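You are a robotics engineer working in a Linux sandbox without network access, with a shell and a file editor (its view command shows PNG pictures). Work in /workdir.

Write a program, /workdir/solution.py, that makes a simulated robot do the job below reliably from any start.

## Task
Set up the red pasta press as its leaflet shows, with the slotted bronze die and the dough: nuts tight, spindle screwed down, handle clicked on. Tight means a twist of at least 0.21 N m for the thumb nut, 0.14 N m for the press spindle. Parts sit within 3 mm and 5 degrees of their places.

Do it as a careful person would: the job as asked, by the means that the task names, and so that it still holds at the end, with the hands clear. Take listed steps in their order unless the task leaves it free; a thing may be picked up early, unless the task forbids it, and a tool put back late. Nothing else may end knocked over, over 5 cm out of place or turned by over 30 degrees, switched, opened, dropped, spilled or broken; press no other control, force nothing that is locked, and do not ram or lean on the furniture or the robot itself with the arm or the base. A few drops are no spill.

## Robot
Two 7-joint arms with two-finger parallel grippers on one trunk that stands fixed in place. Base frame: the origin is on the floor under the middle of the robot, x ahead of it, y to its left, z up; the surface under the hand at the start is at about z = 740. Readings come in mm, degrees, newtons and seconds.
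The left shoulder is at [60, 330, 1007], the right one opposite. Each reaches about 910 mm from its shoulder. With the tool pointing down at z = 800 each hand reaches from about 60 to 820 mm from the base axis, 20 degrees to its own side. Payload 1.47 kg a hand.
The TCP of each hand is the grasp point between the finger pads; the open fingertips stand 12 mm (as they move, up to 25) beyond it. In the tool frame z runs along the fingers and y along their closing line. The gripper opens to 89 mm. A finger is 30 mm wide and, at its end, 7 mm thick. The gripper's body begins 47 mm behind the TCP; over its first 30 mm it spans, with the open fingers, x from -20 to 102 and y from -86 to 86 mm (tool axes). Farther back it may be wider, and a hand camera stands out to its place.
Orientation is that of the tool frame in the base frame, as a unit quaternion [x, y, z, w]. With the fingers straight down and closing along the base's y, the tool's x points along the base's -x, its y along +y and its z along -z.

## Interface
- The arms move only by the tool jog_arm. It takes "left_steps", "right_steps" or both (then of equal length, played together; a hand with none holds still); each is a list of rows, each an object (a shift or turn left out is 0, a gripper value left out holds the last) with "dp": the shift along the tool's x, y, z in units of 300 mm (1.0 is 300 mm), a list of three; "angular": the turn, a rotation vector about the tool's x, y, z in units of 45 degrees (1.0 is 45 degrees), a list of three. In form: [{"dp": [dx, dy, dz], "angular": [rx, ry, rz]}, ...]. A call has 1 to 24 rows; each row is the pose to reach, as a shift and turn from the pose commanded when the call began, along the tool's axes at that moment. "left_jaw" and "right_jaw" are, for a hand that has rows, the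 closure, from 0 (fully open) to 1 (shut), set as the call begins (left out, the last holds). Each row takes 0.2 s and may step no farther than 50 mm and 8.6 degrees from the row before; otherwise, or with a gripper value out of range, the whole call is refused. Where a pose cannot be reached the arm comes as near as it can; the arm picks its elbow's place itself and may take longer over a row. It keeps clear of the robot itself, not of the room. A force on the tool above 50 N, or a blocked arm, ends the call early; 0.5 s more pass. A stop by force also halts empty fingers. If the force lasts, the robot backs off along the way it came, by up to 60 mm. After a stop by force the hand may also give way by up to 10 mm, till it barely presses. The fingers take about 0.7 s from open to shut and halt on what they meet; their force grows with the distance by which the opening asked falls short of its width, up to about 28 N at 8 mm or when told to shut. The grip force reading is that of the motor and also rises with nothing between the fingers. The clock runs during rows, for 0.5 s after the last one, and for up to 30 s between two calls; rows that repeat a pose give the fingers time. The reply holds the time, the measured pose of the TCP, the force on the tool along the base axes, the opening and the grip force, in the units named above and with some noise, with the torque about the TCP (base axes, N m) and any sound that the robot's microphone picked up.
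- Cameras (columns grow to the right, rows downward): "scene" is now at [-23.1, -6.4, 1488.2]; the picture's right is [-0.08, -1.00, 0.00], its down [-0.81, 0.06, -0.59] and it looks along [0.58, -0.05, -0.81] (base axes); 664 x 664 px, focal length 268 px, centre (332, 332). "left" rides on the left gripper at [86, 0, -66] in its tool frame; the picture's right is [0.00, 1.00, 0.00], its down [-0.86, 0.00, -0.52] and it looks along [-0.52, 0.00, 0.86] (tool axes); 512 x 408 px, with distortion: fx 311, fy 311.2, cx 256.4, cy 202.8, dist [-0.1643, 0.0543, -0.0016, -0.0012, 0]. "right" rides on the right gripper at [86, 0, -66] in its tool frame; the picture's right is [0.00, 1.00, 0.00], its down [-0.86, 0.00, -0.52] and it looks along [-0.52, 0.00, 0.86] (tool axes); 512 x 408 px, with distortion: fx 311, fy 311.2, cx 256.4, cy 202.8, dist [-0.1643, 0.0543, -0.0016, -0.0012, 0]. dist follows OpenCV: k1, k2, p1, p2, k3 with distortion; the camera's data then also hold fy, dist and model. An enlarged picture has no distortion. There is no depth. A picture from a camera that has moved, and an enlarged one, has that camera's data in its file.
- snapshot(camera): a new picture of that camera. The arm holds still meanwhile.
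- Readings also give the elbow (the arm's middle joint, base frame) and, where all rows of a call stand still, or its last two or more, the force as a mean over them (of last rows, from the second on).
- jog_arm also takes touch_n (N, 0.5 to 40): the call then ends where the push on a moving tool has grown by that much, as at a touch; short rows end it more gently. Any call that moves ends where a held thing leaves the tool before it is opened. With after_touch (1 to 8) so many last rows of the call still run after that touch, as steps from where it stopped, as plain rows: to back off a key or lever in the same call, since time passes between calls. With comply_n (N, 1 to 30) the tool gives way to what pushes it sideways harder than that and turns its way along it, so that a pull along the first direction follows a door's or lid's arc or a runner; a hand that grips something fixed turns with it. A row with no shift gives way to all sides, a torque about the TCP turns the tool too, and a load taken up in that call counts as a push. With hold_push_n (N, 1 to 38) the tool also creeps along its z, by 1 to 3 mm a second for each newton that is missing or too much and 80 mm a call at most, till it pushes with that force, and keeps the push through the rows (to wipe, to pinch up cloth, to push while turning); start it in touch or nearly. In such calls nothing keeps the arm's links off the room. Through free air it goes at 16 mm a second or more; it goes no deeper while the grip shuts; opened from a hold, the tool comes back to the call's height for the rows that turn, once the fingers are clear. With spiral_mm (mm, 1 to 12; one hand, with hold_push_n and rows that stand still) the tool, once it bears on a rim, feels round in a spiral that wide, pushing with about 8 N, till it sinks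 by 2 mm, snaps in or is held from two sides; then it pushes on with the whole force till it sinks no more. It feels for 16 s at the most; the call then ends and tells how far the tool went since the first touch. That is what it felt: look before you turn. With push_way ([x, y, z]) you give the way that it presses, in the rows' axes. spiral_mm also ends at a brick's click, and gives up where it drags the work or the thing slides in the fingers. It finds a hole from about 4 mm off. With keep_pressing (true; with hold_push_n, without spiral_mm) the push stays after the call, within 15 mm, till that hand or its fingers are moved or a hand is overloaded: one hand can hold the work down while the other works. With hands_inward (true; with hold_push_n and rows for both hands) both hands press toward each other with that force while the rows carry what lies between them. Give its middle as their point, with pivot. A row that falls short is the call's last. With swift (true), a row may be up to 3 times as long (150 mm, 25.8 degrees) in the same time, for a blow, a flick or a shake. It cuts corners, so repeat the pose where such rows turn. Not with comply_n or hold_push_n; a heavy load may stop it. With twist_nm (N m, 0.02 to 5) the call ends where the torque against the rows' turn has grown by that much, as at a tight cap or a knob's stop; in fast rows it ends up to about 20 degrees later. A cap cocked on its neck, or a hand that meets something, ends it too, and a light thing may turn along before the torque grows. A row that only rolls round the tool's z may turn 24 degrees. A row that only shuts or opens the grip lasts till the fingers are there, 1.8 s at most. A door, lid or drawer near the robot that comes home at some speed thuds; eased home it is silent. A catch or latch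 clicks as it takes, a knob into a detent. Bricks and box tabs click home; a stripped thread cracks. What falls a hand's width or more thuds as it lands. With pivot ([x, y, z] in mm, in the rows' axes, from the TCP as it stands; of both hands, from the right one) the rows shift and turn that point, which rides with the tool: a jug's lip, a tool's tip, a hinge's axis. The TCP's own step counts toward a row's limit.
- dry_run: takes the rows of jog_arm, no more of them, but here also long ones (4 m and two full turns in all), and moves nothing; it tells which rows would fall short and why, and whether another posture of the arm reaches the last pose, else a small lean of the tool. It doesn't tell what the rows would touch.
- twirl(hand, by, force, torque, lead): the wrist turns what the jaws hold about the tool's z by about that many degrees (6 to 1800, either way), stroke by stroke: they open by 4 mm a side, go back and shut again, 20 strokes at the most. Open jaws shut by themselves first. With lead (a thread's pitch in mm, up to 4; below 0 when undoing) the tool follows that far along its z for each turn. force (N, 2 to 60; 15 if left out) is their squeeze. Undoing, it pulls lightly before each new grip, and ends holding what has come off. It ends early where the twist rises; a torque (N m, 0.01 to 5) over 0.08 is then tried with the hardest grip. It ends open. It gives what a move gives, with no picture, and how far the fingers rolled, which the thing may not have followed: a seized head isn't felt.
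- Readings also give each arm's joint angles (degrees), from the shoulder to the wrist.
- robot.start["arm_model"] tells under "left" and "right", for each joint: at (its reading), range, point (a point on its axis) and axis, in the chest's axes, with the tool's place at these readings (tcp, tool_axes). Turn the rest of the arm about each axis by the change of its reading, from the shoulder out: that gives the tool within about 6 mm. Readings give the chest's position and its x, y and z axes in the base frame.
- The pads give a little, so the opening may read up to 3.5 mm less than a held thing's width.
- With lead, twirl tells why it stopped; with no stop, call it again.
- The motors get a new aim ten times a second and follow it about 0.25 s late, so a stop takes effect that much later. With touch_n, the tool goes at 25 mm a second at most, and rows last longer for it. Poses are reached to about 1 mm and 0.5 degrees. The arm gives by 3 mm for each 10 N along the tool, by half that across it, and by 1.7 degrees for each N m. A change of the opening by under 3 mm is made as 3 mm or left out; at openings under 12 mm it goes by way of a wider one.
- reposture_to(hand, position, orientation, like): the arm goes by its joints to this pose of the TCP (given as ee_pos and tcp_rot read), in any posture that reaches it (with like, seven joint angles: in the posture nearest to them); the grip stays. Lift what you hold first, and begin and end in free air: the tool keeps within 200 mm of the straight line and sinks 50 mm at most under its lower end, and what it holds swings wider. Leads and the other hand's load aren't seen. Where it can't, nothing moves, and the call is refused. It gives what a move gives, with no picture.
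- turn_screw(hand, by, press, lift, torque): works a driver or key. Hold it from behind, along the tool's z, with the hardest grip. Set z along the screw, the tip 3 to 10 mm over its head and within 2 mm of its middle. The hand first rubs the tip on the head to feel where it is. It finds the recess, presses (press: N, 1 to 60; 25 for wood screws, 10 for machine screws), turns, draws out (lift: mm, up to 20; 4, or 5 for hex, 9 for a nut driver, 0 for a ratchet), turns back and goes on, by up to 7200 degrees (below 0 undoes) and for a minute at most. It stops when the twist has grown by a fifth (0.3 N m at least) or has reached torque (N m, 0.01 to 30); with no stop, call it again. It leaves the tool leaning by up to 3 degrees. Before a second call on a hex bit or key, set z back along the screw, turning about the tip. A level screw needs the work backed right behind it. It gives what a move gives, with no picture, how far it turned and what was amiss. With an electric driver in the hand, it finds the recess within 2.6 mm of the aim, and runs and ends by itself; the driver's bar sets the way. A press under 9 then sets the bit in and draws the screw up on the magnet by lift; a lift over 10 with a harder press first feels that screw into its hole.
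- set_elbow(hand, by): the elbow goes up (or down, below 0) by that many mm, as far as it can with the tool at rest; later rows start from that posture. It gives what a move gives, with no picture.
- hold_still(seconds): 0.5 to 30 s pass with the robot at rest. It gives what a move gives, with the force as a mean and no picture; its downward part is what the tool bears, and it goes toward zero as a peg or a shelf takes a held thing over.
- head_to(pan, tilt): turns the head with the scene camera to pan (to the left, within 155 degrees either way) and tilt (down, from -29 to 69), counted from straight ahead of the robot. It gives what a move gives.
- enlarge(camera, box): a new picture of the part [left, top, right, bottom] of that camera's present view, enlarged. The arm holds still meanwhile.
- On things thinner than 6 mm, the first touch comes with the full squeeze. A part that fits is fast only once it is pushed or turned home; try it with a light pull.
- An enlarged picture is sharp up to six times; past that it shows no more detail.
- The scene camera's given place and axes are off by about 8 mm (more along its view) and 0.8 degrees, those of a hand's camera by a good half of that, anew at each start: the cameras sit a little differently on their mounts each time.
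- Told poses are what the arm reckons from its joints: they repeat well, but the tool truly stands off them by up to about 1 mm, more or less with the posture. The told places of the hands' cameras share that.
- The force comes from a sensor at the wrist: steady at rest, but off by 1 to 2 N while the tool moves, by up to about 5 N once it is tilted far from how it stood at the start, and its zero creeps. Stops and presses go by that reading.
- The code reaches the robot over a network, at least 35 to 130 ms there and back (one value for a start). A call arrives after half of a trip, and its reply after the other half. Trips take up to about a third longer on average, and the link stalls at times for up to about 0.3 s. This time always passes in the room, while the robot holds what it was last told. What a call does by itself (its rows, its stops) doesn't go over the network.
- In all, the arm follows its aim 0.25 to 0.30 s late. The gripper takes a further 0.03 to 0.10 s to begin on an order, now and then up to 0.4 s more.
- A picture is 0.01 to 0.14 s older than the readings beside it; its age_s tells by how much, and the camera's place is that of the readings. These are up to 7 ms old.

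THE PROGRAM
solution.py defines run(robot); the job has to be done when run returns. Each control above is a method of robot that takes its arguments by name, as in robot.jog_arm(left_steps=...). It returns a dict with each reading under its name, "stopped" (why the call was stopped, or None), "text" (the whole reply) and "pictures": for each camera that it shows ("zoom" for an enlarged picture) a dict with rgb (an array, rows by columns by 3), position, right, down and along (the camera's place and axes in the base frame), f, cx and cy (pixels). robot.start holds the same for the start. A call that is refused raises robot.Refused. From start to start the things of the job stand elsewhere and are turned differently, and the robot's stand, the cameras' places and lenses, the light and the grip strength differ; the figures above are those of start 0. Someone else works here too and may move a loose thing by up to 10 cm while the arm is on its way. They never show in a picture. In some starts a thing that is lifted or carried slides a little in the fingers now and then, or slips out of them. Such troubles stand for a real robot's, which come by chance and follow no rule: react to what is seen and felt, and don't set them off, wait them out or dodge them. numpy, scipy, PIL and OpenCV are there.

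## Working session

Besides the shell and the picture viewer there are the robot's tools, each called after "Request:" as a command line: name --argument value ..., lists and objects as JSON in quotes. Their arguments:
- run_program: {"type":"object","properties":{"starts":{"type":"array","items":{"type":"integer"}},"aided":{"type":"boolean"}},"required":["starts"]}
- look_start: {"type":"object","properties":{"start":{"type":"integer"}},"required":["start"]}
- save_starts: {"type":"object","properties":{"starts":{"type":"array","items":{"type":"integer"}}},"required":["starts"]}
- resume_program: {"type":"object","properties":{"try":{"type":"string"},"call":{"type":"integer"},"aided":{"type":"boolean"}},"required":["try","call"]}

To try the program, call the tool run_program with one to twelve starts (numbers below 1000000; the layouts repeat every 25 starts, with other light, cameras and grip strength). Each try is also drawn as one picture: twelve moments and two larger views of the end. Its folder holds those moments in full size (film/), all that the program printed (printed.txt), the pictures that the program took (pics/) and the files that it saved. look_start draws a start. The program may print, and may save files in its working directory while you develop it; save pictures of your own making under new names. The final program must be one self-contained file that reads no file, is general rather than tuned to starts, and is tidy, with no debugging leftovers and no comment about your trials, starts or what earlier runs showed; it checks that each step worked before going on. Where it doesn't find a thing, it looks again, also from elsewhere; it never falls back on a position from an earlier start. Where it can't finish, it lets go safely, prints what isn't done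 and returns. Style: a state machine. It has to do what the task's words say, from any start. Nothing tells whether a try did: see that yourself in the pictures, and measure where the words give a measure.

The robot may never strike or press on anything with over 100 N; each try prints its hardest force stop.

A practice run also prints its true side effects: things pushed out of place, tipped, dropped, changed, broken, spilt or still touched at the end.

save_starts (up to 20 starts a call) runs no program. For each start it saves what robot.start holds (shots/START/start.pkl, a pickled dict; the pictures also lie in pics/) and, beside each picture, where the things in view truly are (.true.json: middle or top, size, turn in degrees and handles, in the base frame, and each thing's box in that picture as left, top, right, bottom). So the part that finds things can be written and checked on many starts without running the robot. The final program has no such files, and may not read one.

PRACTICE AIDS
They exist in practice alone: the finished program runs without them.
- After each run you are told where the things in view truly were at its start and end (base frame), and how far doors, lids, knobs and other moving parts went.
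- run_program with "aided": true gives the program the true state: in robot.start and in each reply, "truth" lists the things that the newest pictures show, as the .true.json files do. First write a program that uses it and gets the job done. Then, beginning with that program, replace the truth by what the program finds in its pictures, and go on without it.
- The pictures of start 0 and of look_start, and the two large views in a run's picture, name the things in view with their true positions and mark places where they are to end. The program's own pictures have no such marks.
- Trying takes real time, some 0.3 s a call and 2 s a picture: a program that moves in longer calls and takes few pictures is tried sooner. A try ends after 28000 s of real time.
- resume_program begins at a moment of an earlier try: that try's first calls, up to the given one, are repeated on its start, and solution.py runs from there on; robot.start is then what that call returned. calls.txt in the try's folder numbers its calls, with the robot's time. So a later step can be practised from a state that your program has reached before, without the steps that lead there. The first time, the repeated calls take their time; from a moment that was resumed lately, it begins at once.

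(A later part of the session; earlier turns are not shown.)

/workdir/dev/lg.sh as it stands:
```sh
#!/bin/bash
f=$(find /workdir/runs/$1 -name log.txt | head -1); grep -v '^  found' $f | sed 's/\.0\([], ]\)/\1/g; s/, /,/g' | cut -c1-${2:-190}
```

Request:
run_program --starts '[109,110,111,125,127,129]'

```text
start 109: the program ran to its end; ended at 2518 s after 1056 calls; force stops 0; side effects: pp spindle was dropped, not set down; pp handle was dropped, not set down; pp nut1 was dropped, not set down; picture: runs/039_start109/film.png
truly, at the start (base frame, mm): slotted bronze die middle [690.0, 152.0, 749.0], turned 119.0 degrees; press barrel middle [523.0, 142.0, 777.0], turned -6.0 degrees; pasta dough middle [613.0, 168.0, 765.0], turned 26.0 degrees; press piston middle [365.0, -18.0, 754.0], turned 43.0 degrees; press bridge middle [435.0, 54.0, 747.0], turned -6.0 degrees; thumb nut middle [579.0, -85.0, 773.0], turned 91.0 degrees; thumb nut middle [579.0, -145.0, 773.0], turned 91.0 degrees; press spindle middle [550.0, -196.0, 752.0], turned -35.0 degrees; press handle middle [719.0, -114.0, 781.0], turned -89.0 degrees; four-hole die middle [495.0, 230.0, 749.0], turned -90.0 degrees; smoked duck chunk middle [499.0, 324.0, 762.0], turned 87.0 degrees
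truly, at the end (base frame, mm): press barrel middle [641.0, 40.0, 859.0], turned -6.0 degrees; press piston middle [641.0, 40.0, 896.0], turned 63.0 degrees; press bridge middle [641.0, 41.0, 922.0], turned -90.0 degrees; thumb nut middle [640.0, 95.0, 936.0], turned 39.0 degrees; thumb nut middle [640.0, -15.0, 936.0], turned 84.0 degrees; press spindle middle [641.0, 41.0, 948.0], turned 4.0 degrees; press handle middle [641.0, 41.0, 990.0], turned -90.0 degrees; smoked duck chunk middle [536.0, 376.0, 762.0], turned -103.0 degrees; small enamel pan middle [610.0, 550.0, 762.0], turned -90.0 degrees; smoked duck chunk middle [499.0, 324.0, 762.0], turned 87.0 degrees
154 barrel: it is not where it was
738 second nut: left the tool (hook)
1527 spindle: left the tool (hook)
1910 handle: left the tool (hook)
2518 The press is set up.

start 110: the program ran to its end; ended at 2419 s after 1035 calls; force stops 0; side effects: pp nut0 is still touched; picture: runs/039_start110/film.png
truly, at the start (base frame, mm): slotted bronze die middle [572.0, 182.0, 749.0], turned 131.0 degrees; press barrel middle [681.0, 173.0, 777.0], turned 74.0 degrees; pasta dough middle [416.0, 158.0, 765.0], turned -87.0 degrees; press piston middle [355.0, -76.0, 754.0], turned 79.0 degrees; press bridge middle [454.0, 3.0, 747.0], turned -55.0 degrees; thumb nut middle [535.0, -114.0, 773.0], turned 93.0 degrees; thumb nut middle [538.0, -174.0, 773.0], turned 93.0 degrees; press spindle middle [547.0, 27.0, 752.0], turned -173.0 degrees; press handle middle [677.0, -137.0, 781.0], turned -87.0 degrees; press parts block middle [607.0, -140.0, 758.0], turned -87.0 degrees; four-hole die middle [495.0, 230.0, 749.0], turned -90.0 degrees; smoked duck chunk middle [499.0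, 324.0, 762.0], turned 87.0 degrees
truly, at the end (base frame, mm): press barrel middle [640.0, 39.0, 859.0], turned 34.0 degrees; press piston middle [641.0, 39.0, 896.0], turned 99.0 degrees; press bridge middle [640.0, 39.0, 922.0], turned -90.0 degrees; thumb nut middle [172.0, -92.0, 745.0], turned 0.0 degrees; thumb nut middle [640.0, 95.0, 936.0], turned 24.0 degrees; press spindle middle [547.0, 27.0, 752.0], turned -173.0 degrees; press handle middle [406.0, 1.0, 755.0], turned -150.0 degrees; smoked duck chunk middle [536.0, 376.0, 762.0], turned -103.0 degrees; small enamel pan middle [610.0, 550.0, 762.0], turned -90.0 degrees; smoked duck chunk middle [499.0, 324.0, 762.0], turned 87.0 degrees
122 die: left the tool (hook)
429 first nut: left the tool (hook)
1086 second nut: it is not to be seen
1327 second nut: it is not to be seen
1646 second nut: no hand can get at it
1895 second nut: it is not to be seen
2139 second nut: it is not to be seen
2382 second nut: it is not to be seen
2419 Not done: second nut, spindle, handle

start 111: the program ran to its end; ended at 2134 s after 941 calls; force stops 0; side effects: none; picture: runs/039_start111/film.png
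truly, at the start (base frame, mm): slotted bronze die middle [619.0, 223.0, 749.0], turned -134.0 degrees; press barrel middle [558.0, 129.0, 777.0], turned 112.0 degrees; pasta dough middle [506.0, -177.0, 765.0], turned 13.0 degrees; press piston middle [378.0, -113.0, 754.0], turned 107.0 degrees; press bridge middle [483.0, 58.0, 747.0], turned 87.0 degrees; thumb nut middle [582.0, -91.0, 773.0], turned 94.0 degrees; thumb nut middle [586.0, -151.0, 773.0], turned 94.0 degrees; press spindle middle [386.0, 26.0, 752.0], turned 98.0 degrees; press handle middle [724.0, -111.0, 781.0], turned -86.0 degrees
truly, at the end (base frame, mm): press barrel middle [642.0, 40.0, 859.0], turned 133.0 degrees; press piston middle [642.0, 39.0, 896.0], turned 126.0 degrees; press bridge middle [641.0, 39.0, 922.0], turned 90.0 degrees; thumb nut middle [640.0, 95.0, 936.0], turned 67.0 degrees; thumb nut middle [640.0, -15.0, 936.0], turned 33.0 degrees; press spindle middle [641.0, 39.0, 948.0], turned 172.0 degrees; press handle middle [721.0, 8.0, 753.0], turned 78.0 degrees; smoked duck chunk middle [536.0, 376.0, 762.0], turned -103.0 degrees; small enamel pan middle [610.0, 550.0, 762.0], turned -90.0 degrees; smoked duck chunk middle [499.0, 324.0, 762.0], turned 87.0 degrees
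216 dough: it has slipped out of the fingers
488 dough: it does not seem to sit right
721 first nut: left the tool (hook)
1649 handle: left the tool (hook)
1717 handle: no hand can get at it
1811 handle: no hand can get at it
1906 handle: no hand can get at it
2000 handle: no hand can get at it
2098 handle: no hand can get at it
2134 Not done: handle

start 125: the program ran to its end; ended at 2004 s after 877 calls; force stops 0; side effects: none; picture: runs/039_start125/film.png
truly, at the start (base frame, mm): slotted bronze die middle [590.0, 172.0, 749.0], turned 7.0 degrees; press barrel middle [673.0, 192.0, 777.0], turned -169.0 degrees; pasta dough middle [717.0, 64.0, 765.0], turned -72.0 degrees; press piston middle [477.0, 146.0, 754.0], turned 152.0 degrees; press bridge middle [377.0, -6.0, 747.0], turned 24.0 degrees; thumb nut middle [566.0, -137.0, 773.0], turned 100.0 degrees; thumb nut middle [577.0, -196.0, 773.0], turned 100.0 degrees; press spindle middle [476.0, -170.0, 752.0], turned -179.0 degrees; press handle middle [709.0, -141.0, 781.0], turned -80.0 degrees; four-hole die middle [495.0, 230.0, 749.0], turned -90.0 degrees
truly, at the end (base frame, mm): press barrel middle [642.0, 39.0, 860.0], turned 150.0 degrees; press piston middle [643.0, 39.0, 896.0], turned 141.0 degrees; press bridge middle [641.0, 39.0, 922.0], turned -90.0 degrees; thumb nut middle [640.0, -15.0, 936.0], turned 33.0 degrees; thumb nut middle [640.0, 95.0, 936.0], turned 69.0 degrees; press spindle middle [641.0, 39.0, 948.0], turned 77.0 degrees; press handle middle [641.0, 39.0, 990.0], turned -90.0 degrees; smoked duck chunk middle [536.0, 376.0, 762.0], turned -103.0 degrees; small enamel pan middle [610.0, 550.0, 762.0], turned -90.0 degrees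; smoked duck chunk middle [499.0, 324.0, 762.0], turned 87.0 degrees
201 dough: it has slipped out of the fingers
596 dough: it is not where it was
1131 second nut: left the tool (hook)
1551 spindle: left the tool (hook)
2004 The press is set up.

start 127: the program ran to its end; ended at 1624 s after 724 calls; force stops 0; side effects: pp die was dropped, not set down; pp dough was dropped, not set down; pp nut1 was dropped, not set down; picture: runs/039_start127/film.png
truly, at the start (base frame, mm): slotted bronze die middle [590.0, 261.0, 749.0], turned 119.0 degrees; press barrel middle [710.0, 255.0, 777.0], turned -84.0 degrees; pasta dough middle [458.0, -141.0, 765.0], turned 155.0 degrees; press piston middle [558.0, 67.0, 754.0], turned 86.0 degrees; press bridge middle [432.0, 214.0, 747.0], turned -89.0 degrees; thumb nut middle [551.0, -56.0, 773.0], turned 89.0 degrees; thumb nut middle [549.0, -116.0, 773.0], turned 89.0 degrees; press spindle middle [484.0, 54.0, 752.0], turned 88.0 degrees; press handle middle [690.0, -89.0, 781.0], turned -91.0 degrees; press parts block middle [620.0, -87.0, 758.0], turned -91.0 degrees; four-hole die middle [495.0, 280.0, 749.0], turned -90.0 degrees
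truly, at the end (base frame, mm): press barrel middle [641.0, 90.0, 859.0], turned -135.0 degrees; press piston middle [641.0, 89.0, 896.0], turned 174.0 degrees; press bridge middle [641.0, 89.0, 922.0], turned -90.0 degrees; thumb nut middle [640.0, 35.0, 936.0], turned 31.0 degrees; thumb nut middle [640.0, 145.0, 936.0], turned 53.0 degrees; press spindle middle [641.0, 89.0, 949.0], turned 120.0 degrees; press handle middle [641.0, 89.0, 990.0], turned 90.0 degrees; smoked duck chunk middle [536.0, 426.0, 762.0], turned -103.0 degrees; smoked duck chunk middle [499.0, 374.0, 762.0], turned 87.0 degrees; small enamel pan middle [610.0, 600.0, 762.0], turned -90.0 degrees; smoked duck chunk middle [610.0, 426.0, 762.0], turned 104.0 degrees; smoked duck chunk middle [573.0, 374.0, 762.0], turned 77.0 degrees
122 die: left the tool (hook)
315 dough: it has slipped out of the fingers
613 first nut: left the tool (hook)
1624 The press is set up.

start 129: the program ran to its end; ended at 1038 s after 450 calls; force stops 0; side effects: none; picture: runs/039_start129/film.png
truly, at the start (base frame, mm): slotted bronze die middle [678.0, 184.0, 749.0], turned -78.0 degrees; press barrel middle [754.0, 184.0, 777.0], turned -94.0 degrees; pasta dough middle [571.0, 113.0, 765.0], turned -114.0 degrees; press piston middle [563.0, 18.0, 754.0], turned 116.0 degrees; press bridge middle [500.0, -66.0, 747.0], turned -176.0 degrees; thumb nut middle [604.0, -140.0, 773.0], turned 78.0 degrees; thumb nut middle [591.0, -198.0, 773.0], turned 78.0 degrees; press spindle middle [509.0, -152.0, 752.0], turned 136.0 degrees; press handle middle [734.0, -199.0, 781.0], turned -102.0 degrees; four-hole die middle [545.0, 180.0, 749.0], turned -90.0 degrees; smoked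 duck chunk middle [549.0, 274.0, 762.0], turned 87.0 degrees; smoked duck chunk middle [623.0, 274.0, 762.0], turned 77.0 degrees
truly, at the end (base frame, mm): slotted bronze die middle [690.0, -9.0, 823.0], turned 15.0 degrees; press barrel middle [690.0, -9.0, 859.0], turned -150.0 degrees; pasta dough middle [696.0, -14.0, 909.0], turned -124.0 degrees; press piston middle [563.0, 18.0, 754.0], turned 116.0 degrees; press bridge middle [500.0, -66.0, 747.0], turned -176.0 degrees; thumb nut middle [604.0, -140.0, 773.0], turned 78.0 degrees; thumb nut middle [591.0, -198.0, 773.0], turned 78.0 degrees; press spindle middle [509.0, -152.0, 752.0], turned 136.0 degrees; press handle middle [734.0, -199.0, 781.0], turned -102.0 degrees
125 die: left the tool (hook)
245 die: it has shifted in the fingers
466 dough: it has slipped out of the fingers
537 piston: no hand can get at it
630 piston: no hand can get at it
723 piston: no hand can get at it
816 piston: no hand can get at it
909 piston: no hand can get at it
1003 piston: no hand can get at it
1038 Not done: piston, bridge, first nut, second nut, spindle, handle
```

```bash
cd /workdir/dev; ./lg.sh 039_start129 | head -120
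```

```text
0 survey die  [call 0]
  drops {np.str_('first nut'): 0.2582407197769886,np.str_('dough'): 0.8357451815735204,np.str_('die'): 0.5518012694604832}
   untwist right [13.3,-18.2,-36.4,104.4,-10.7,90.6,-21.8]
   untwist left [34.9,-26.4,-49.9,104.2,-19.9,93.2,-12.8]
  fingers 0.45
  fingers 0.44
  cameras [2.06,3.39,0.65,0.24,0.28,0.45] [-2.84,1.8,5.47,0.36,0.26,0.03] [690.1,-9.62,740] 89.97
62.3 search die  [call 34]
62.3 make_room die  [call 34]
62.3 choose die  [call 34]
   plan die left seat cost 0.5 0.9 4.29 w 50 66 66 [676,182,771,6,-5,50] [690,-7,845,-8,0,270]
62.3 fetch die  [call 34]
   look 0.41 [0.75,0.75,0] [0,-0,-0]
   grasp 0.51 w 48.8 27.8 [0.7,-0.3,-0.1]
112.3 seat die  [call 43]
   carry 58 35.0
  DROP die [624.46,85.2,865.46] 10.91
  !! die: left the tool (hook)
125.2 recover die  [call 47]
126.4 survey die  [call 48]
  in press 0 [-0.18,-0.16,-11.77] [-0.05,-0.03,1]
185.9 search die  [call 80]
185.9 make_room die  [call 80]
185.9 choose die  [call 80]
   plan die left seat cost 0.5 0.75 4.29 w 50 66 66 [648,115,771,-6,5,230] [690,-7,845,-8,0,270]
185.9 fetch die  [call 80]
   untwist right [18.1,-19.4,-39.8,104.4,-12.4,90.8,-20.1]
   look 0.41 [-0.61,-0.56,0] [-0,0,-0]
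   grasp 0.71 w 48.5 27.4 [0.6,0.6,-0.1]
235.7 seat die  [call 90]
   carry 33 85.0
   in hand 0.11 0.22 [1.06,0.12,4.38] [-0.06,1.49,0.01] w 47.7 [0,0.4,-2.8]
244.7 rethink die  [call 94]
  !! die: it has shifted in the fingers
244.7 recover die  [call 94]
246.6 put_down die  [call 95]
   carry 35 111.1
   in hand 0.39 0.39 [0.2,-0.11,0] [-0.02,0.02,0] w 47.7 [0.6,0.2,-2.8]
268.2 make_room die  [call 105]
268.2 choose die  [call 105]
   plan die right seat cost 0.17 0.01 2.55 w 50 66 66 [438,56,770,-0,0,230] [690,-10,844,-0,0,240]
268.2 fetch die  [call 105]
   look 0.39 [-0.5,-0.39,-0] [-0,-0,0]
   grasp 0.6 w 48.5 27.5 [-0.4,-0.7,0.4]
290.9 seat die  [call 115]
   carry 23 50.0
   in hand 0.3 0.3 [0.52,0.4,0] [0.02,0.56,-0] w 48.5 [0.3,-0.2,-3.1]
   seat (0,0) [-0.48,-0.1]
   touch 0.09 [-0.1,-0.1,0.9]
312.2 fasten die  [call 129]
312.2 check die  [call 129]
   check 0.36 [-0.33,0.44,0] -0.0
312.2 choose die  [call 131]
   plan barrel left seat cost 0 0.54 0.68 w 49 65 65 [753,184,799,-1,-8,170] [689,-8,881,-8,-3,110]
312.2 fetch barrel  [call 131]
   look 0.27 [-0.19,0.56,0] [-0,-0,0]
   rival 0.08 0.23 180.0
   grasp 0.56 w 48.8 28.2 [-1.1,0,0.2]
334.4 seat barrel  [call 141]
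   carry 32 10.0
   in hand 0.22 0.22 [0.71,-0.88,-0] [-0.08,0.33,-0.01] w 48.1 [0.2,0.5,-2.9]
   seat (0,0) [0.08,-0.4]
   touch 1 [-0.1,-0.2,0.8]
   press 1 [-0.7,-0.1,4.1]
   press 1 [-0.4,0.5,6]
   press 1 [0.7,-0.2,7.6]
   press 1.01 [0.6,0.1,8.7]
   press 0.91 [-0.2,0.8,10.7]
   press 0.91 [-0.1,0.6,11.2]
   press 0.72 [-3.2,2.3,14.5]
367.7 fasten barrel  [call 162]
367.7 check barrel  [call 162]
   check 0.28 [0.42,-0.41,0] 0.0
367.7 choose barrel  [call 164]
   plan dough right seat cost 0 0.53 0.54 w 39 55 55 [570,112,796,5,-6,221] [688,-11,924,4,-7,210]
367.7 fetch dough  [call 164]
   look 0.38 [-0.65,-0.25,0] [0,0,-0]
   false alarm 34.8
   grasp 0.44 w 34.8 2.9 [0.2,-0.2,-0.1]
393.1 seat dough  [call 175]
   carry 22 50.0
  DROP dough [680.62,-0.32,958.99] 0.22
   seat (0,0) [0.2,-0.58]
   touch 35.6 [0.3,-0.3,0.3]
   seat (1.2,0) [-0.11,-0.27]
   touch 36.7 [-0.1,-0.3,-0.1]
   seat (-1.2,0) [-0.1,-0.29]
   touch 34.9 [-0.2,-0.2,1.2]
   seat (0,1.2) [-0.5,-0.04]
   touch 35 [-0.6,-0.4,0.4]
   seat (0,-1.2) [-0.2,-0.12]
   touch 36.3 [-0.1,0,0.1]
   seat (2.4,0) [-0.1,0.31]
   touch 35.61 [-0.4,-0.1,0.1]
   seat (-2.4,0) [-0.28,0.06]
   touch 35.68 [0.1,-0.4,0.3]
   seat (1.5,1.5) [-0.35,0.53]
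   touch 33.7 [0,0.1,0]
  !! dough: it has slipped out of the fingers
466.2 recover dough  [call 245]
469.1 survey dough  [call 247]
  in press 0.1 [0.35,-0.25,29.64] [-0.06,0.04,1]
537.4 choose dough  [call 282]
  !! piston: no hand can get at it
537.4 recover piston  [call 282]
568.6 survey piston  [call 283]
  in press 0.08 [-3.62,0.48,22] [0.04,0.07,-1]
630.2 search piston  [call 315]
630.2 make_room piston  [call 315]
630.2 choose piston  [call 315]
  !! piston: no hand can get at it
630.2 recover piston  [call 315]
661.5 survey piston  [call 316]
  in press 0.07 [-4.17,0.79,22.73] [0.06,0.08,-0.99]
723.1 search piston  [call 348]
723.1 make_room piston  [call 348]
723.1 choose piston  [call 348]
  !! piston: no hand can get at it
723.1 recover piston  [call 348]
754.3 survey piston  [call 349]
```

View /workdir/runs/039_start129/film.png

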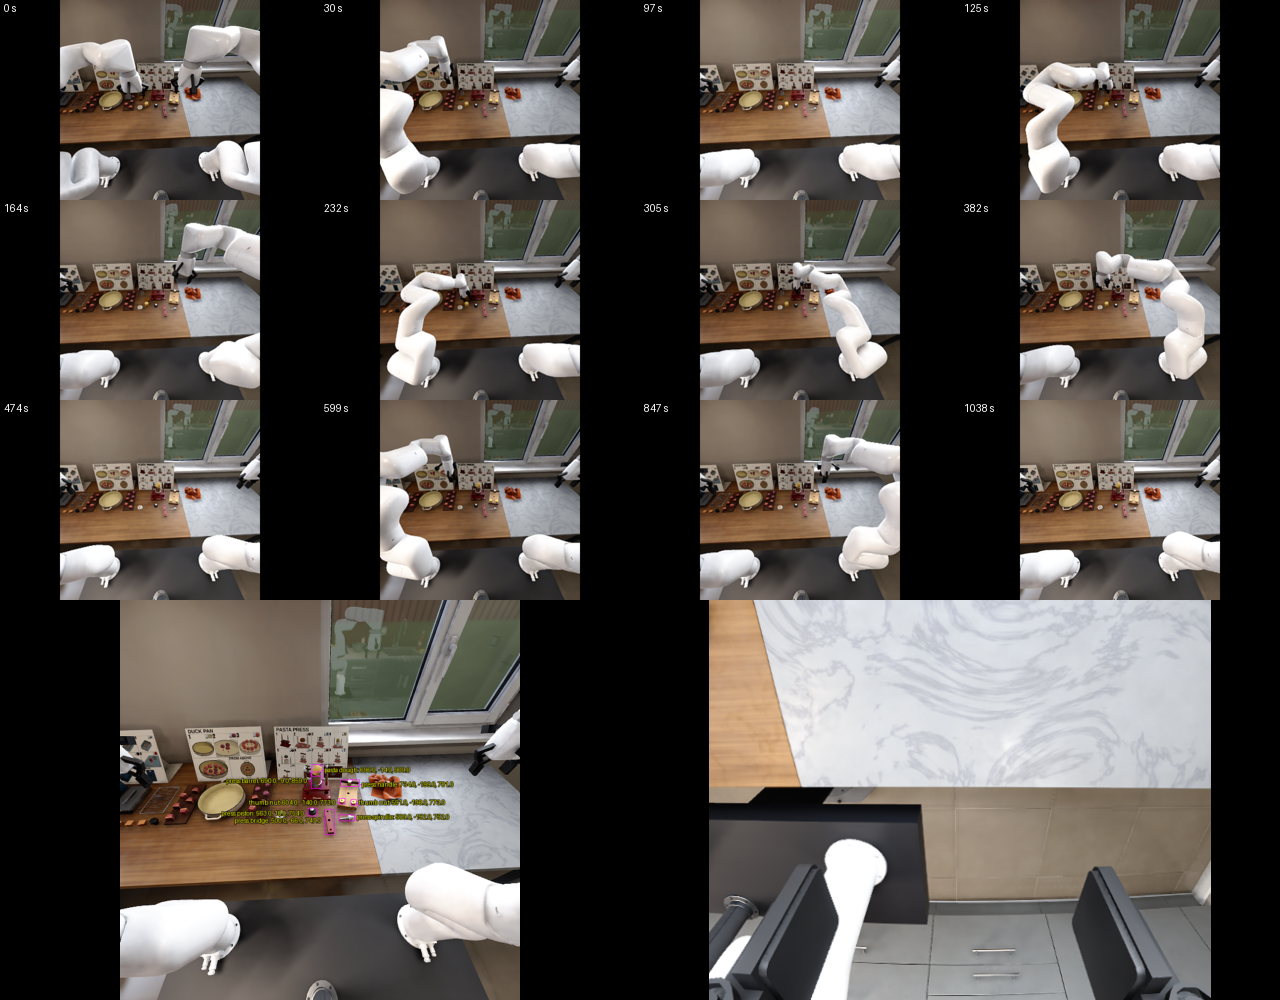

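```bash
cd /workdir/runs; for d in 0[23]*; do f=$d/log.txt; [ -f $f ] || continue; grep -q 'drops' $f && h=H || h=-; grep -B6 '!!' $f | grep -E '!!|carry' | grep -v 'hook\|set up' | tr '\n' '|' | sed "s/^/$d $h /; s/  */ /g" | cut -c1-260; echo; done | grep '!!' | tail -70
```

```text
024_start2 - !! first nut: stopped in row 3 (left hand): the held thing left the tool; the commanded pose is now the measured one| !! second nut: it does not go in| !! second nut: it does not go in| !! second nut: the fingers did not shut on it| !! second nut:
024_start3 - !! second nut: it does not go in| !! second nut: it does not go in| !! second nut: it is not to be seen| !! second nut: it is not to be seen| !! second nut: it is not to be seen| !! Not done: second nut, spindle, handle|
025_start3 - !! die: it is not in the fingers as it should be| !! second nut: it is not where it was| !! spindle: it does not go in| !! spindle: stopped in row 5 (left hand): the held thing left the tool; the commanded pose is now the measured one| !! spindle:
025_start5 - !! barrel: it is not where it was| !! barrel: stopped in row 17 (left hand): the held thing left the tool; the commanded pose is now the measured one| !! dough: stopped in row 18 (right hand): the held thing left the tool; the commanded pose is no
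027_start0 - !! first nut: stopped in row 14 (left hand): the held thing left the tool; the commanded pose is now the measured one| !! second nut: stopped in row 17 (right hand): the held thing left the tool; the commanded pose is now the measured one| !! spin
027_start1 - !! dough: stopped in row 4 (left hand): the held thing left the tool; the commanded pose is now the measured one| !! first nut: stopped in row 15 (left hand): the held thing left the tool; the commanded pose is now the measured one| !! spindle: st
027_start10 - !! first nut: stopped in row 17 (left hand): the held thing left the tool; the commanded pose is now the measured one| !! spindle: stopped in row 5 (right hand): the held thing left the tool; the commanded pose is now the measured one|
027_start12 - !! first nut: stopped in row 12 (left hand): the force on the tool passed its limit at 52 N (the readings are from after the stop); the commanded pose is now the measured one| !! first nut: stopped in row 5 (left hand): the held thing left the to
027_start3 - !! first nut: it is not where it was| !! first nut: stopped in row 17 (left hand): the arm was blocked (hand on something outside); the commanded pose is now the measured one| !! first nut: stopped in row 12 (left hand): the arm was blocked (hand 
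027_start4 - !! first nut: stopped in row 11 (left hand): the held thing left the tool; the commanded pose is now the measured one| !! second nut: stopped in row 3 (right hand): the held thing left the tool; the commanded pose is now the measured one| !! spind
027_start6 - !! first nut: stopped in row 17 (left hand): the held thing left the tool; the commanded pose is now the measured one| !! second nut: stopped in row 18 (right hand): the held thing left the tool; the commanded pose is now the measured one|
027_start7 - !! barrel: it is not where it was| !! dough: the fingers did not shut on it| !! dough: stopped in row 4 (left hand): the held thing left the tool; the commanded pose is now the measured one| !! dough: stopped in row 4 (left hand): the held thing l
027_start9 - !! barrel: stopped in row 20 (right hand): the held thing left the tool; the commanded pose is now the measured one|
028_start28 - !! spindle: the arm fell short| !! spindle: the arm fell short| !! spindle: the arm fell short| !! spindle: the arm fell short| !! Not done: spindle, handle|
028_start29 - !! second nut: it is not where it was|
028_start36 - carry 24 50.0| !! dough: it has slipped out of the fingers| !! dough: no hand can get at it| !! dough: no hand can get at it| !! dough: no hand can get at it| !! Not done: dough, piston, bridge, first nut, second nut, spindle, handle|
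029_start26 - !! setup cannot force| !! setup the fingers met something on the way in| !! the fingers met something on the way in| !! the fingers met something on the way in| !! the arm fell short| !! the arm fell short|
029_start27 - !! setup cannot force| !! setup cannot force|
029_start31 - !! setup cannot force| !! setup cannot force| !! setup cannot force| !! it is not to be seen| !! it is not to be seen|
029_start35 - !! CRASH Traceback (most recent call last):|
030_start27 - !! spindle: it does not go in| !! spindle: it does not get tight| !! spindle: it does not get tight| !! spindle: it does not get tight| !! Not done: spindle, handle|
031_start26 H carry 24 10.0| !! barrel: the fingers met something on the way in| !! barrel: the fingers met something on the way in| carry 19 25.0| carry 18 25.0|
031_start28 H !! barrel: it is not where it was| carry 21 25.0| !! dough: it has slipped out of the fingers| !! dough: stopped in row 4 (left hand): the held thing left the tool; the commanded pose is now the measured one| carry 20 25.0| carry 31 25.0| !! seco
031_start29 H carry 31 10.0| !! first nut: it is not where it was| carry 15 25.0| carry 18 25.0|
031_start35 H !! barrel: it is not where it was| carry 24 25.0| !! piston: no hand can get at it| !! piston: it is not where it was| !! piston: it is not where it was| !! Not done: piston, bridge, first nut, second nut, spindle, handle|
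031_start36 H !! die: the fingers did not shut on it| carry 24 50.0| !! dough: it has slipped out of the fingers| carry 56 50.0| !! dough: it does not seem to sit right| carry 24 25.0| carry 20 25.0| !! first nut: stopped in row 7 (left hand): the held thing l
031_start37 H carry 27 10.0| carry 20 25.0| carry 4 0.0| !! Not done: first nut, second nut, spindle, handle|
032_start27 - !! piston: the fingers did not shut on it|
032_start37 - !! second nut: it is not where it was|
032_start51 - carry 37 211.07| !! spindle: stopped in row 16 (left hand): the held thing left the tool; the commanded pose is now the measured one| !! spindle: the fingers met something on the way in| !! spindle: the fingers met something on the way in| !! spi
032_start55 - carry 25 10.0| !! piston: stopped in row 9 (right hand): the held thing left the tool; the commanded pose is now the measured one| !! piston: stopped in row 6 (right hand): the held thing left the tool; the commanded pose is now the measured one|
032_start56 - carry 20 25.0| !! first nut: stopped in row 9 (left hand): the held thing left the tool; the commanded pose is now the measured one|
032_start58 - !! second nut: the fingers did not shut on it|
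033_start50 - carry 21 25.0| carry 6 25.0| !! piston: stopped in row 5 (left hand): the held thing left the tool; the commanded pose is now the measured one| !! second nut: stopped in row 6 (right hand): the held thing left the tool; the commanded pose is now 
033_start51 - !! spindle: the fingers did not shut on it| carry 24 10.0| carry 15 106.16| !! barrel: stopped in row 14 (right hand): the held thing left the tool; the commanded pose is now the measured one| carry 23 25.0| !! piston: stopped in row 14 (left han
033_start53 - !! bridge: it is not where it was|
033_start57 - !! bridge: it is not where it was|
033_start59 - !! barrel: it is not where it was| !! spindle: it does not go in|
034_start75 H carry 27 35.0| carry 22 25.0| !! piston: no hand can get at it| carry 34 25.0| !! bridge: stopped in row 9 (left hand): the held thing left the tool; the commanded pose is now the measured one| !! bridge: the fingers did not shut on it| carry 20 
034_start77 H carry 29 10.0| carry 19 25.0| !! second nut: it does not go in| !! second nut: it does not go in| !! second nut: it does not go in| !! second nut: it does not go in| carry 21 213.07| !! Not done: second nut, spindle, handle|
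034_start79 H carry 24 50.0| !! barrel: it is not where it was| carry 30 10.0| carry 24 25.0| !! first nut: the fingers met something on the way in| !! first nut: it does not go in| !! first nut: it does not go in| carry 21 213.03| !! Not done: first nut, seco
034_start80 H carry 23 10.0| !! die: it is not where it was| !! dough: it does not seem to sit right| carry 25 10.0| !! dough: it does not seem to sit right| carry 20 25.0| !! second nut: stopped in row 6 (right hand): the held thing left the tool; the command
034_start82 H !! die: it is not where it was| !! die: stopped in row 5 (left hand): the held thing left the tool; the commanded pose is now the measured one| carry 37 110.0| carry 45 60.07| !! barrel: stopped in row 10 (left hand): the held thing left the tool
034_start85 H carry 27 35.0| carry 23 25.0| !! dough: it has slipped out of the fingers| carry 20 25.0| carry 53 183.41| !! second nut: stopped in row 7 (right hand): the held thing left the tool; the commanded pose is now the measured one|
035_start75 H carry 27 35.0| carry 22 25.0| carry 20 25.0| carry 49 110.0| !! handle: stopped in row 8 (right hand): the held thing left the tool; the commanded pose is now the measured one| !! second nut: stopped in row 5 (right hand): the held thing left the
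035_start77 H carry 29 10.0| carry 19 25.0| !! second nut: the fingers did not shut on it| carry 36 25.0|
035_start79 H carry 23 50.0| !! die: no hand can get at it| !! die: it is not to be seen| !! die: it is not to be seen| !! Not done: die, barrel, dough, piston, bridge, first nut, second nut, spindle, handle|
035_start83 H carry 19 25.0| !! second nut: it is not to be seen| !! second nut: it is not to be seen| !! second nut: it is not to be seen| !! second nut: the fingers did not shut on it| !! Not done: second nut, spindle, handle|
035_start86 H carry 29 60.0| !! piston: it is not where it was| !! piston: the fingers did not shut on it| !! piston: the fingers did not shut on it| !! piston: the fingers did not shut on it| !! Not done: piston, bridge, first nut, second nut, spindle, handle
036_start100 - carry 27 35.0| !! die: stopped in row 20 (left hand): the held thing left the tool; the commanded pose is now the measured one|
036_start76 - !! spindle: the fingers did not shut on it| !! spindle: the fingers did not shut on it| carry 62 213.4| !! spindle: stopped in row 10 (left hand): the held thing left the tool; the commanded pose is now the measured one| !! spindle: the fingers m
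036_start86 - !! spindle: stopped in row 6 (left hand): the held thing left the tool; the commanded pose is now the measured one|
037_start104 - !! second nut: it is not where it was|
037_start105 - !! bridge: the fingers met something on the way in| !! spindle: the fingers did not shut on it| !! spindle: the fingers did not shut on it| !! spindle: the fingers did not shut on it| !! spindle: the fingers did not shut on it| !! spindle: it is
038_start103 H carry 31 35.0| !! die: stopped in row 10 (left hand): the held thing left the tool; the commanded pose is now the measured one| carry 23 10.0| !! die: stopped in row 9 (left hand): the held thing left the tool; the commanded pose is now the meas
038_start109 H !! die: it is not where it was| carry 20 25.0| carry 39 25.0| carry 18 25.0| !! handle: it is not where it was| !! handle: it is not where it was| !! handle: it is not where it was| !! handle: the fingers met something on the way in| !! handle: 
038_start110 H carry 27 35.0| carry 20 25.0| carry 18 25.0| !! handle: no hand can get at it| !! handle: the fingers met something on the way in| !! handle: it is not where it was| !! handle: the fingers met something on the way in| !! handle: no hand can get 
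038_start111 H carry 24 50.0| !! dough: it has slipped out of the fingers| carry 18 25.0| carry 18 25.0| !! handle: no hand can get at it| !! handle: no hand can get at it| !! handle: no hand can get at it| !! handle: no hand can get at it| !! handle: no hand 
038_start112 H carry 22 25.0| carry 20 25.0| !! first nut: it is not where it was| carry 42 25.0|
039_start109 H !! barrel: it is not where it was| carry 20 25.0| carry 39 25.0| carry 18 25.0|
039_start110 H carry 27 35.0| carry 20 25.0| !! second nut: it is not to be seen| !! second nut: it is not to be seen| carry 48 85.0| !! second nut: no hand can get at it| !! second nut: it is not to be seen| !! second nut: it is not to be seen| !! second nut:
039_start111 H carry 24 50.0| !! dough: it has slipped out of the fingers| !! dough: it does not seem to sit right| carry 21 25.0| carry 18 25.0| !! handle: no hand can get at it| !! handle: no hand can get at it| !! handle: no hand can get at it| !! handle: n
039_start125 H carry 18 25.0| !! dough: it has slipped out of the fingers| !! dough: it is not where it was| carry 20 25.0| carry 29 25.0|
039_start127 H carry 29 35.0| carry 25 50.0| !! dough: it has slipped out of the fingers| carry 19 25.0|
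039_start129 H carry 58 35.0| carry 33 85.0| !! die: it has shifted in the fingers| !! dough: it has slipped out of the fingers| !! piston: no hand can get at it| !! piston: no hand can get at it| !! piston: no hand can get at it| !! piston: no hand can get at
```

```bash
cd /workdir/dev; ./lg.sh 039_start111 | grep -A28 'DROP handle'; grep 'found handle' ../runs/039_start111/log.txt; echo; ./lg.sh 039_start111 | sed -n '/DROP dough/,/choose piston/p'; ./lg.sh 039_start110 | grep -A12 'DROP first'; grep 'found.*nut' ../runs/039_start110/log.txt
```

```text
  DROP handle [706.25,-73.66,1022.56] 5.12
  !! handle: left the tool (hook)
1648.9 recover handle  [call 771]
1650.2 survey handle  [call 772]
  in press 0.04 [-4.83,0.51,18.99] [0.04,-0,1]
1717.2 search handle  [call 806]
1717.2 make_room handle  [call 806]
1717.2 choose handle  [call 806]
  !! handle: no hand can get at it
1717.2 recover handle  [call 806]
1748.5 survey handle  [call 807]
  in press 0.04 [0.43,0.39,-0.67] [0.01,0.01,1]
1811.4 search handle  [call 839]
1811.4 make_room handle  [call 839]
1811.4 choose handle  [call 839]
  !! handle: no hand can get at it
1811.4 recover handle  [call 839]
1842.7 survey handle  [call 840]
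  in press 0.05 [1.26,-5.32,0.39] [0.01,0.02,1]
1905.5 search handle  [call 872]
1905.5 make_room handle  [call 872]
1905.5 choose handle  [call 872]
  !! handle: no hand can get at it
1905.5 recover handle  [call 872]
1936.7 survey handle  [call 873]
  in press 0.05 [5.18,-10.03,2.26] [0.02,0.02,1]
1999.7 search handle  [call 905]
1999.7 make_room handle  [call 905]
1999.7 choose handle  [call 905]
  found handle 0.22 [723.74, -110.5, 780.7] [-0.0, -0.0, 1.0] 0.22 [0.14, 0.23]
  found handle 0.23 [723.72, -110.61, 780.7] [-0.0, -0.0, 1.0] 0.23 [0.13, 0.23]
  found handle 0.22 [723.87, -110.56, 780.7] [-0.0, -0.0, 1.0] 0.22 [0.14, 0.22]
  found handle 0.23 [723.82, -110.49, 780.7] [-0.0, -0.0, 1.0] 0.23 [0.14, 0.23]
  found handle 0.16 [720.66, 8.57, 752.71] [-0.98, 0.2, -0.0] 0.16 [0.09, 0.18]
  found handle 0.16 [720.7, 8.85, 752.71] [-0.98, 0.2, -0.0] 0.16 [0.08, 0.18]
  found handle 0.17 [720.63, 8.92, 752.71] [-0.98, 0.2, -0.0] 0.17 [0.07, 0.19]
  found handle 0.16 [720.75, 8.95, 752.71] [-0.98, 0.19, -0.0] 0.16 [0.07, 0.18]
  found handle 0.16 [720.61, 8.65, 752.71] [-0.98, 0.2, -0.0] 0.16 [0.08, 0.18]

  DROP dough [505.9,-177.45,808.5] 0.0
  !! dough: it has slipped out of the fingers
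216 recover dough  [call 101]
219.1 survey dough  [call 103]
  in press 0.01 [-0.9,-0.82,56.08] [0.04,0.03,1]
281.1 search dough  [call 136]
281.1 make_room dough  [call 136]
281.1 choose dough  [call 136]
   plan dough left seat cost 4.5 5.15 6.95 w 39 46 55 [524,-173,771,-17,-31,152] [642,53,925,-54,10,260]
281.1 fetch dough  [call 136]
   look 0.34 [-0.54,-0.18,0] [0,0,0]
   rival 0.34 1 90.0
   false alarm 35.2
   grasp 0.16 w 34.4 2.3 [-1,-0.7,-1]
333.3 seat dough  [call 146]
   carry 44 10.0
   false alarm 34.4
   seat (0,0) [0.62,-0.45]
   touch 27.57 [0,0.4,-0.1]
   seat (1.2,0) [0.87,-0.99]
   touch 26.94 [0,-0.1,0.9]
   seat (-1.2,0) [0.98,-1.09]
   touch 25.57 [-0.2,0.2,0.5]
   seat (0,1.2) [0.9,-1.13]
   touch 25.15 [-0.4,0,0.6]
   seat (0,-1.2) [0.93,-1.48]
   touch 24.11 [0.1,0.3,0.6]
   seat (2.4,0) [0.75,-1]
   touch 24.48 [0.1,0.2,0.8]
   seat (-2.4,0) [0.86,-1.77]
   touch 22.24 [-0.2,0.1,0.3]
   seat (1.5,1.5) [1.12,-1.61]
   touch 22.98 [0.1,0.1,0.3]
   seat (-1.5,-1.5) [1.08,-1.47]
   touch 19.37 [-0.1,0.2,0.4]
   seat (1.5,-1.5) [0.33,-1.96]
   touch 7.45 [0.3,0.5,0.9]
487.9 fasten dough  [call 268]
487.9 check dough  [call 268]
   check 0 [0,0,0] 0.0
  !! dough: it does not seem to sit right
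487.9 recover dough  [call 270]
489.3 survey dough  [call 271]
   untwist left [-92.4,-22.2,47.4,103.4,16,92.3,-46.7]
  in press 0.16 [3.39,4.14,48.78] [-0.02,0.18,0.98]
558.2 search dough  [call 306]
558.2 make_room dough  [call 306]
558.2 choose dough  [call 306]
   plan dough left seat cost 0.52 0.79 0.01 w 39 55 55 [642,55,936,-10,-1,130] [640,41,924,0,0,150]
558.2 fetch dough  [call 306]
   look 0.12 [0.08,-0.47,0] [-0,0,-0.45]
   rival 0.1 0.87 0.0
   grasp 0.7 w 36 5.2 [0,-0.3,-0.2]
604.3 seat dough  [call 314]
   carry 11 25.0
   seat (0,0) [1.39,-0.64]
   touch 0.45 [0.2,0.3,-0.2]
624.8 fasten dough  [call 327]
624.8 check dough  [call 327]
   check 0.87 [0,0,0] 0.0
624.8 choose dough  [call 329]
   plan piston left seat cost 0 0.02 0.01 w 20 36 36 [378,-113,783,0,0,131] [640,41,925,0,0,150]
624.8 fetch piston  [call 329]
   look 0.38 [-0.27,0.12,0] [0,0,-0]
   rival 0.16 0.32 180.0
   grasp 0.98 w 19.5 28.1 [0,-0.3,-0.2]
636.9 seat piston  [call 336]
   carry 24 25.0
   in hand 0.26 0.26 [-0.58,-0.8,-0] [0,0.79,0] w 19.5 [-0.5,-0.2,-0.9]
   seat (0,0) [1.75,-1.1]
   touch 0.21 [0,0.4,0.2]
660.2 fasten piston  [call 350]
660.2 check piston  [call 350]
   check 0.28 [1.22,-1.12,0] -0.0
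660.2 choose piston  [call 352]
  DROP first nut [639.4,94.6,978.3] 0.44
  !! first nut: left the tool (hook)
429.4 recover first nut  [call 207]
430.6 survey first nut  [call 208]
  in press 0 [3.11,0.84,16.35] [0.07,-0.01,1]
489.6 search first nut  [call 239]
   untwist right [13,-18.8,-35.8,105,-11,90.1,-21]
636.6 make_room first nut  [call 308]
636.6 choose first nut  [call 308]
   plan first nut left seat cost 0 0.01 0 w 28 44 44 [537,-174,793,0,0,130] [639,95,964,0,0,90]
636.6 fetch first nut  [call 308]
   look 0.44 [0.27,0.63,0] [0,0,0]
   rival 0.11 0.35 180.0
  found first nut 0.25 [534.31, -113.87, 773.5] [0.0, -0.0, 1.0] 0.25 [0.04, 0.25]
  found second nut 0.24 [537.17, -173.99, 773.5] [0.0, -0.0, 1.0] 0.24 [0.05, 0.24]
  found first nut 0.26 [534.25, -113.95, 773.5] [0.0, -0.0, 1.0] 0.26 [0.05, 0.25]
  found second nut 0.25 [537.1, -174.0, 773.5] [0.0, -0.0, 1.0] 0.25 [0.06, 0.25]
  found first nut 0.25 [537.21, -174.0, 773.5] [0.0, -0.0, 1.0] 0.25 [0.05, 0.24]
  found second nut 0.04 [686.51, -98.62, 773.5] [-0.0, -0.0, -1.0] 0.04 [0.02, 0.03]
  found second nut 0.03 [585.03, -341.42, 747.5] [-0.0, 0.0, 1.0] 0.03 [0.01, 0.03]
  found second nut 0.03 [691.83, -97.54, 779.4] [1.0, 0.06, 0.0] 0.03 [0.02, 0.03]
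  found second nut 0.03 [686.56, -98.9, 773.5] [0.0, -0.0, -1.0] 0.03 [0.02, 0.04]
  found second nut 0.04 [695.1, -139.75, 779.4] [1.0, -0.02, 0.0] 0.04 [0.02, 0.04]
  found second nut 0.03 [688.5, -98.94, 773.5] [-0.0, -0.0, -1.0] 0.03 [0.02, 0.03]
  found second nut 0.08 [691.28, -101.41, 755.41] [0.99, 0.03, -0.11] 0.03 [0.03, 0.08]
  found second nut 0.03 [585.21, -339.94, 747.5] [-0.0, 0.0, 1.0] 0.03 [0.01, 0.02]
  found second nut 0.03 [584.83, -340.31, 747.5] [-0.0, 0.0, 1.0] 0.03 [0.02, 0.03]
  found second nut 0.03 [621.05, -280.07, 747.5] [0.0, 0.0, 1.0] 0.03 [0.01, 0.02]
  found second nut 0.03 [585.04, -339.59, 747.5] [-0.0, 0.0, 1.0] 0.03 [0.01, 0.03]
  found second nut 0.03 [585.15, -339.96, 747.5] [-0.0, 0.0, 1.0] 0.03 [0.01, 0.02]
  found second nut 0.03 [584.69, -341.31, 747.5] [-0.0, 0.0, 1.0] 0.03 [0.01, 0.03]
```

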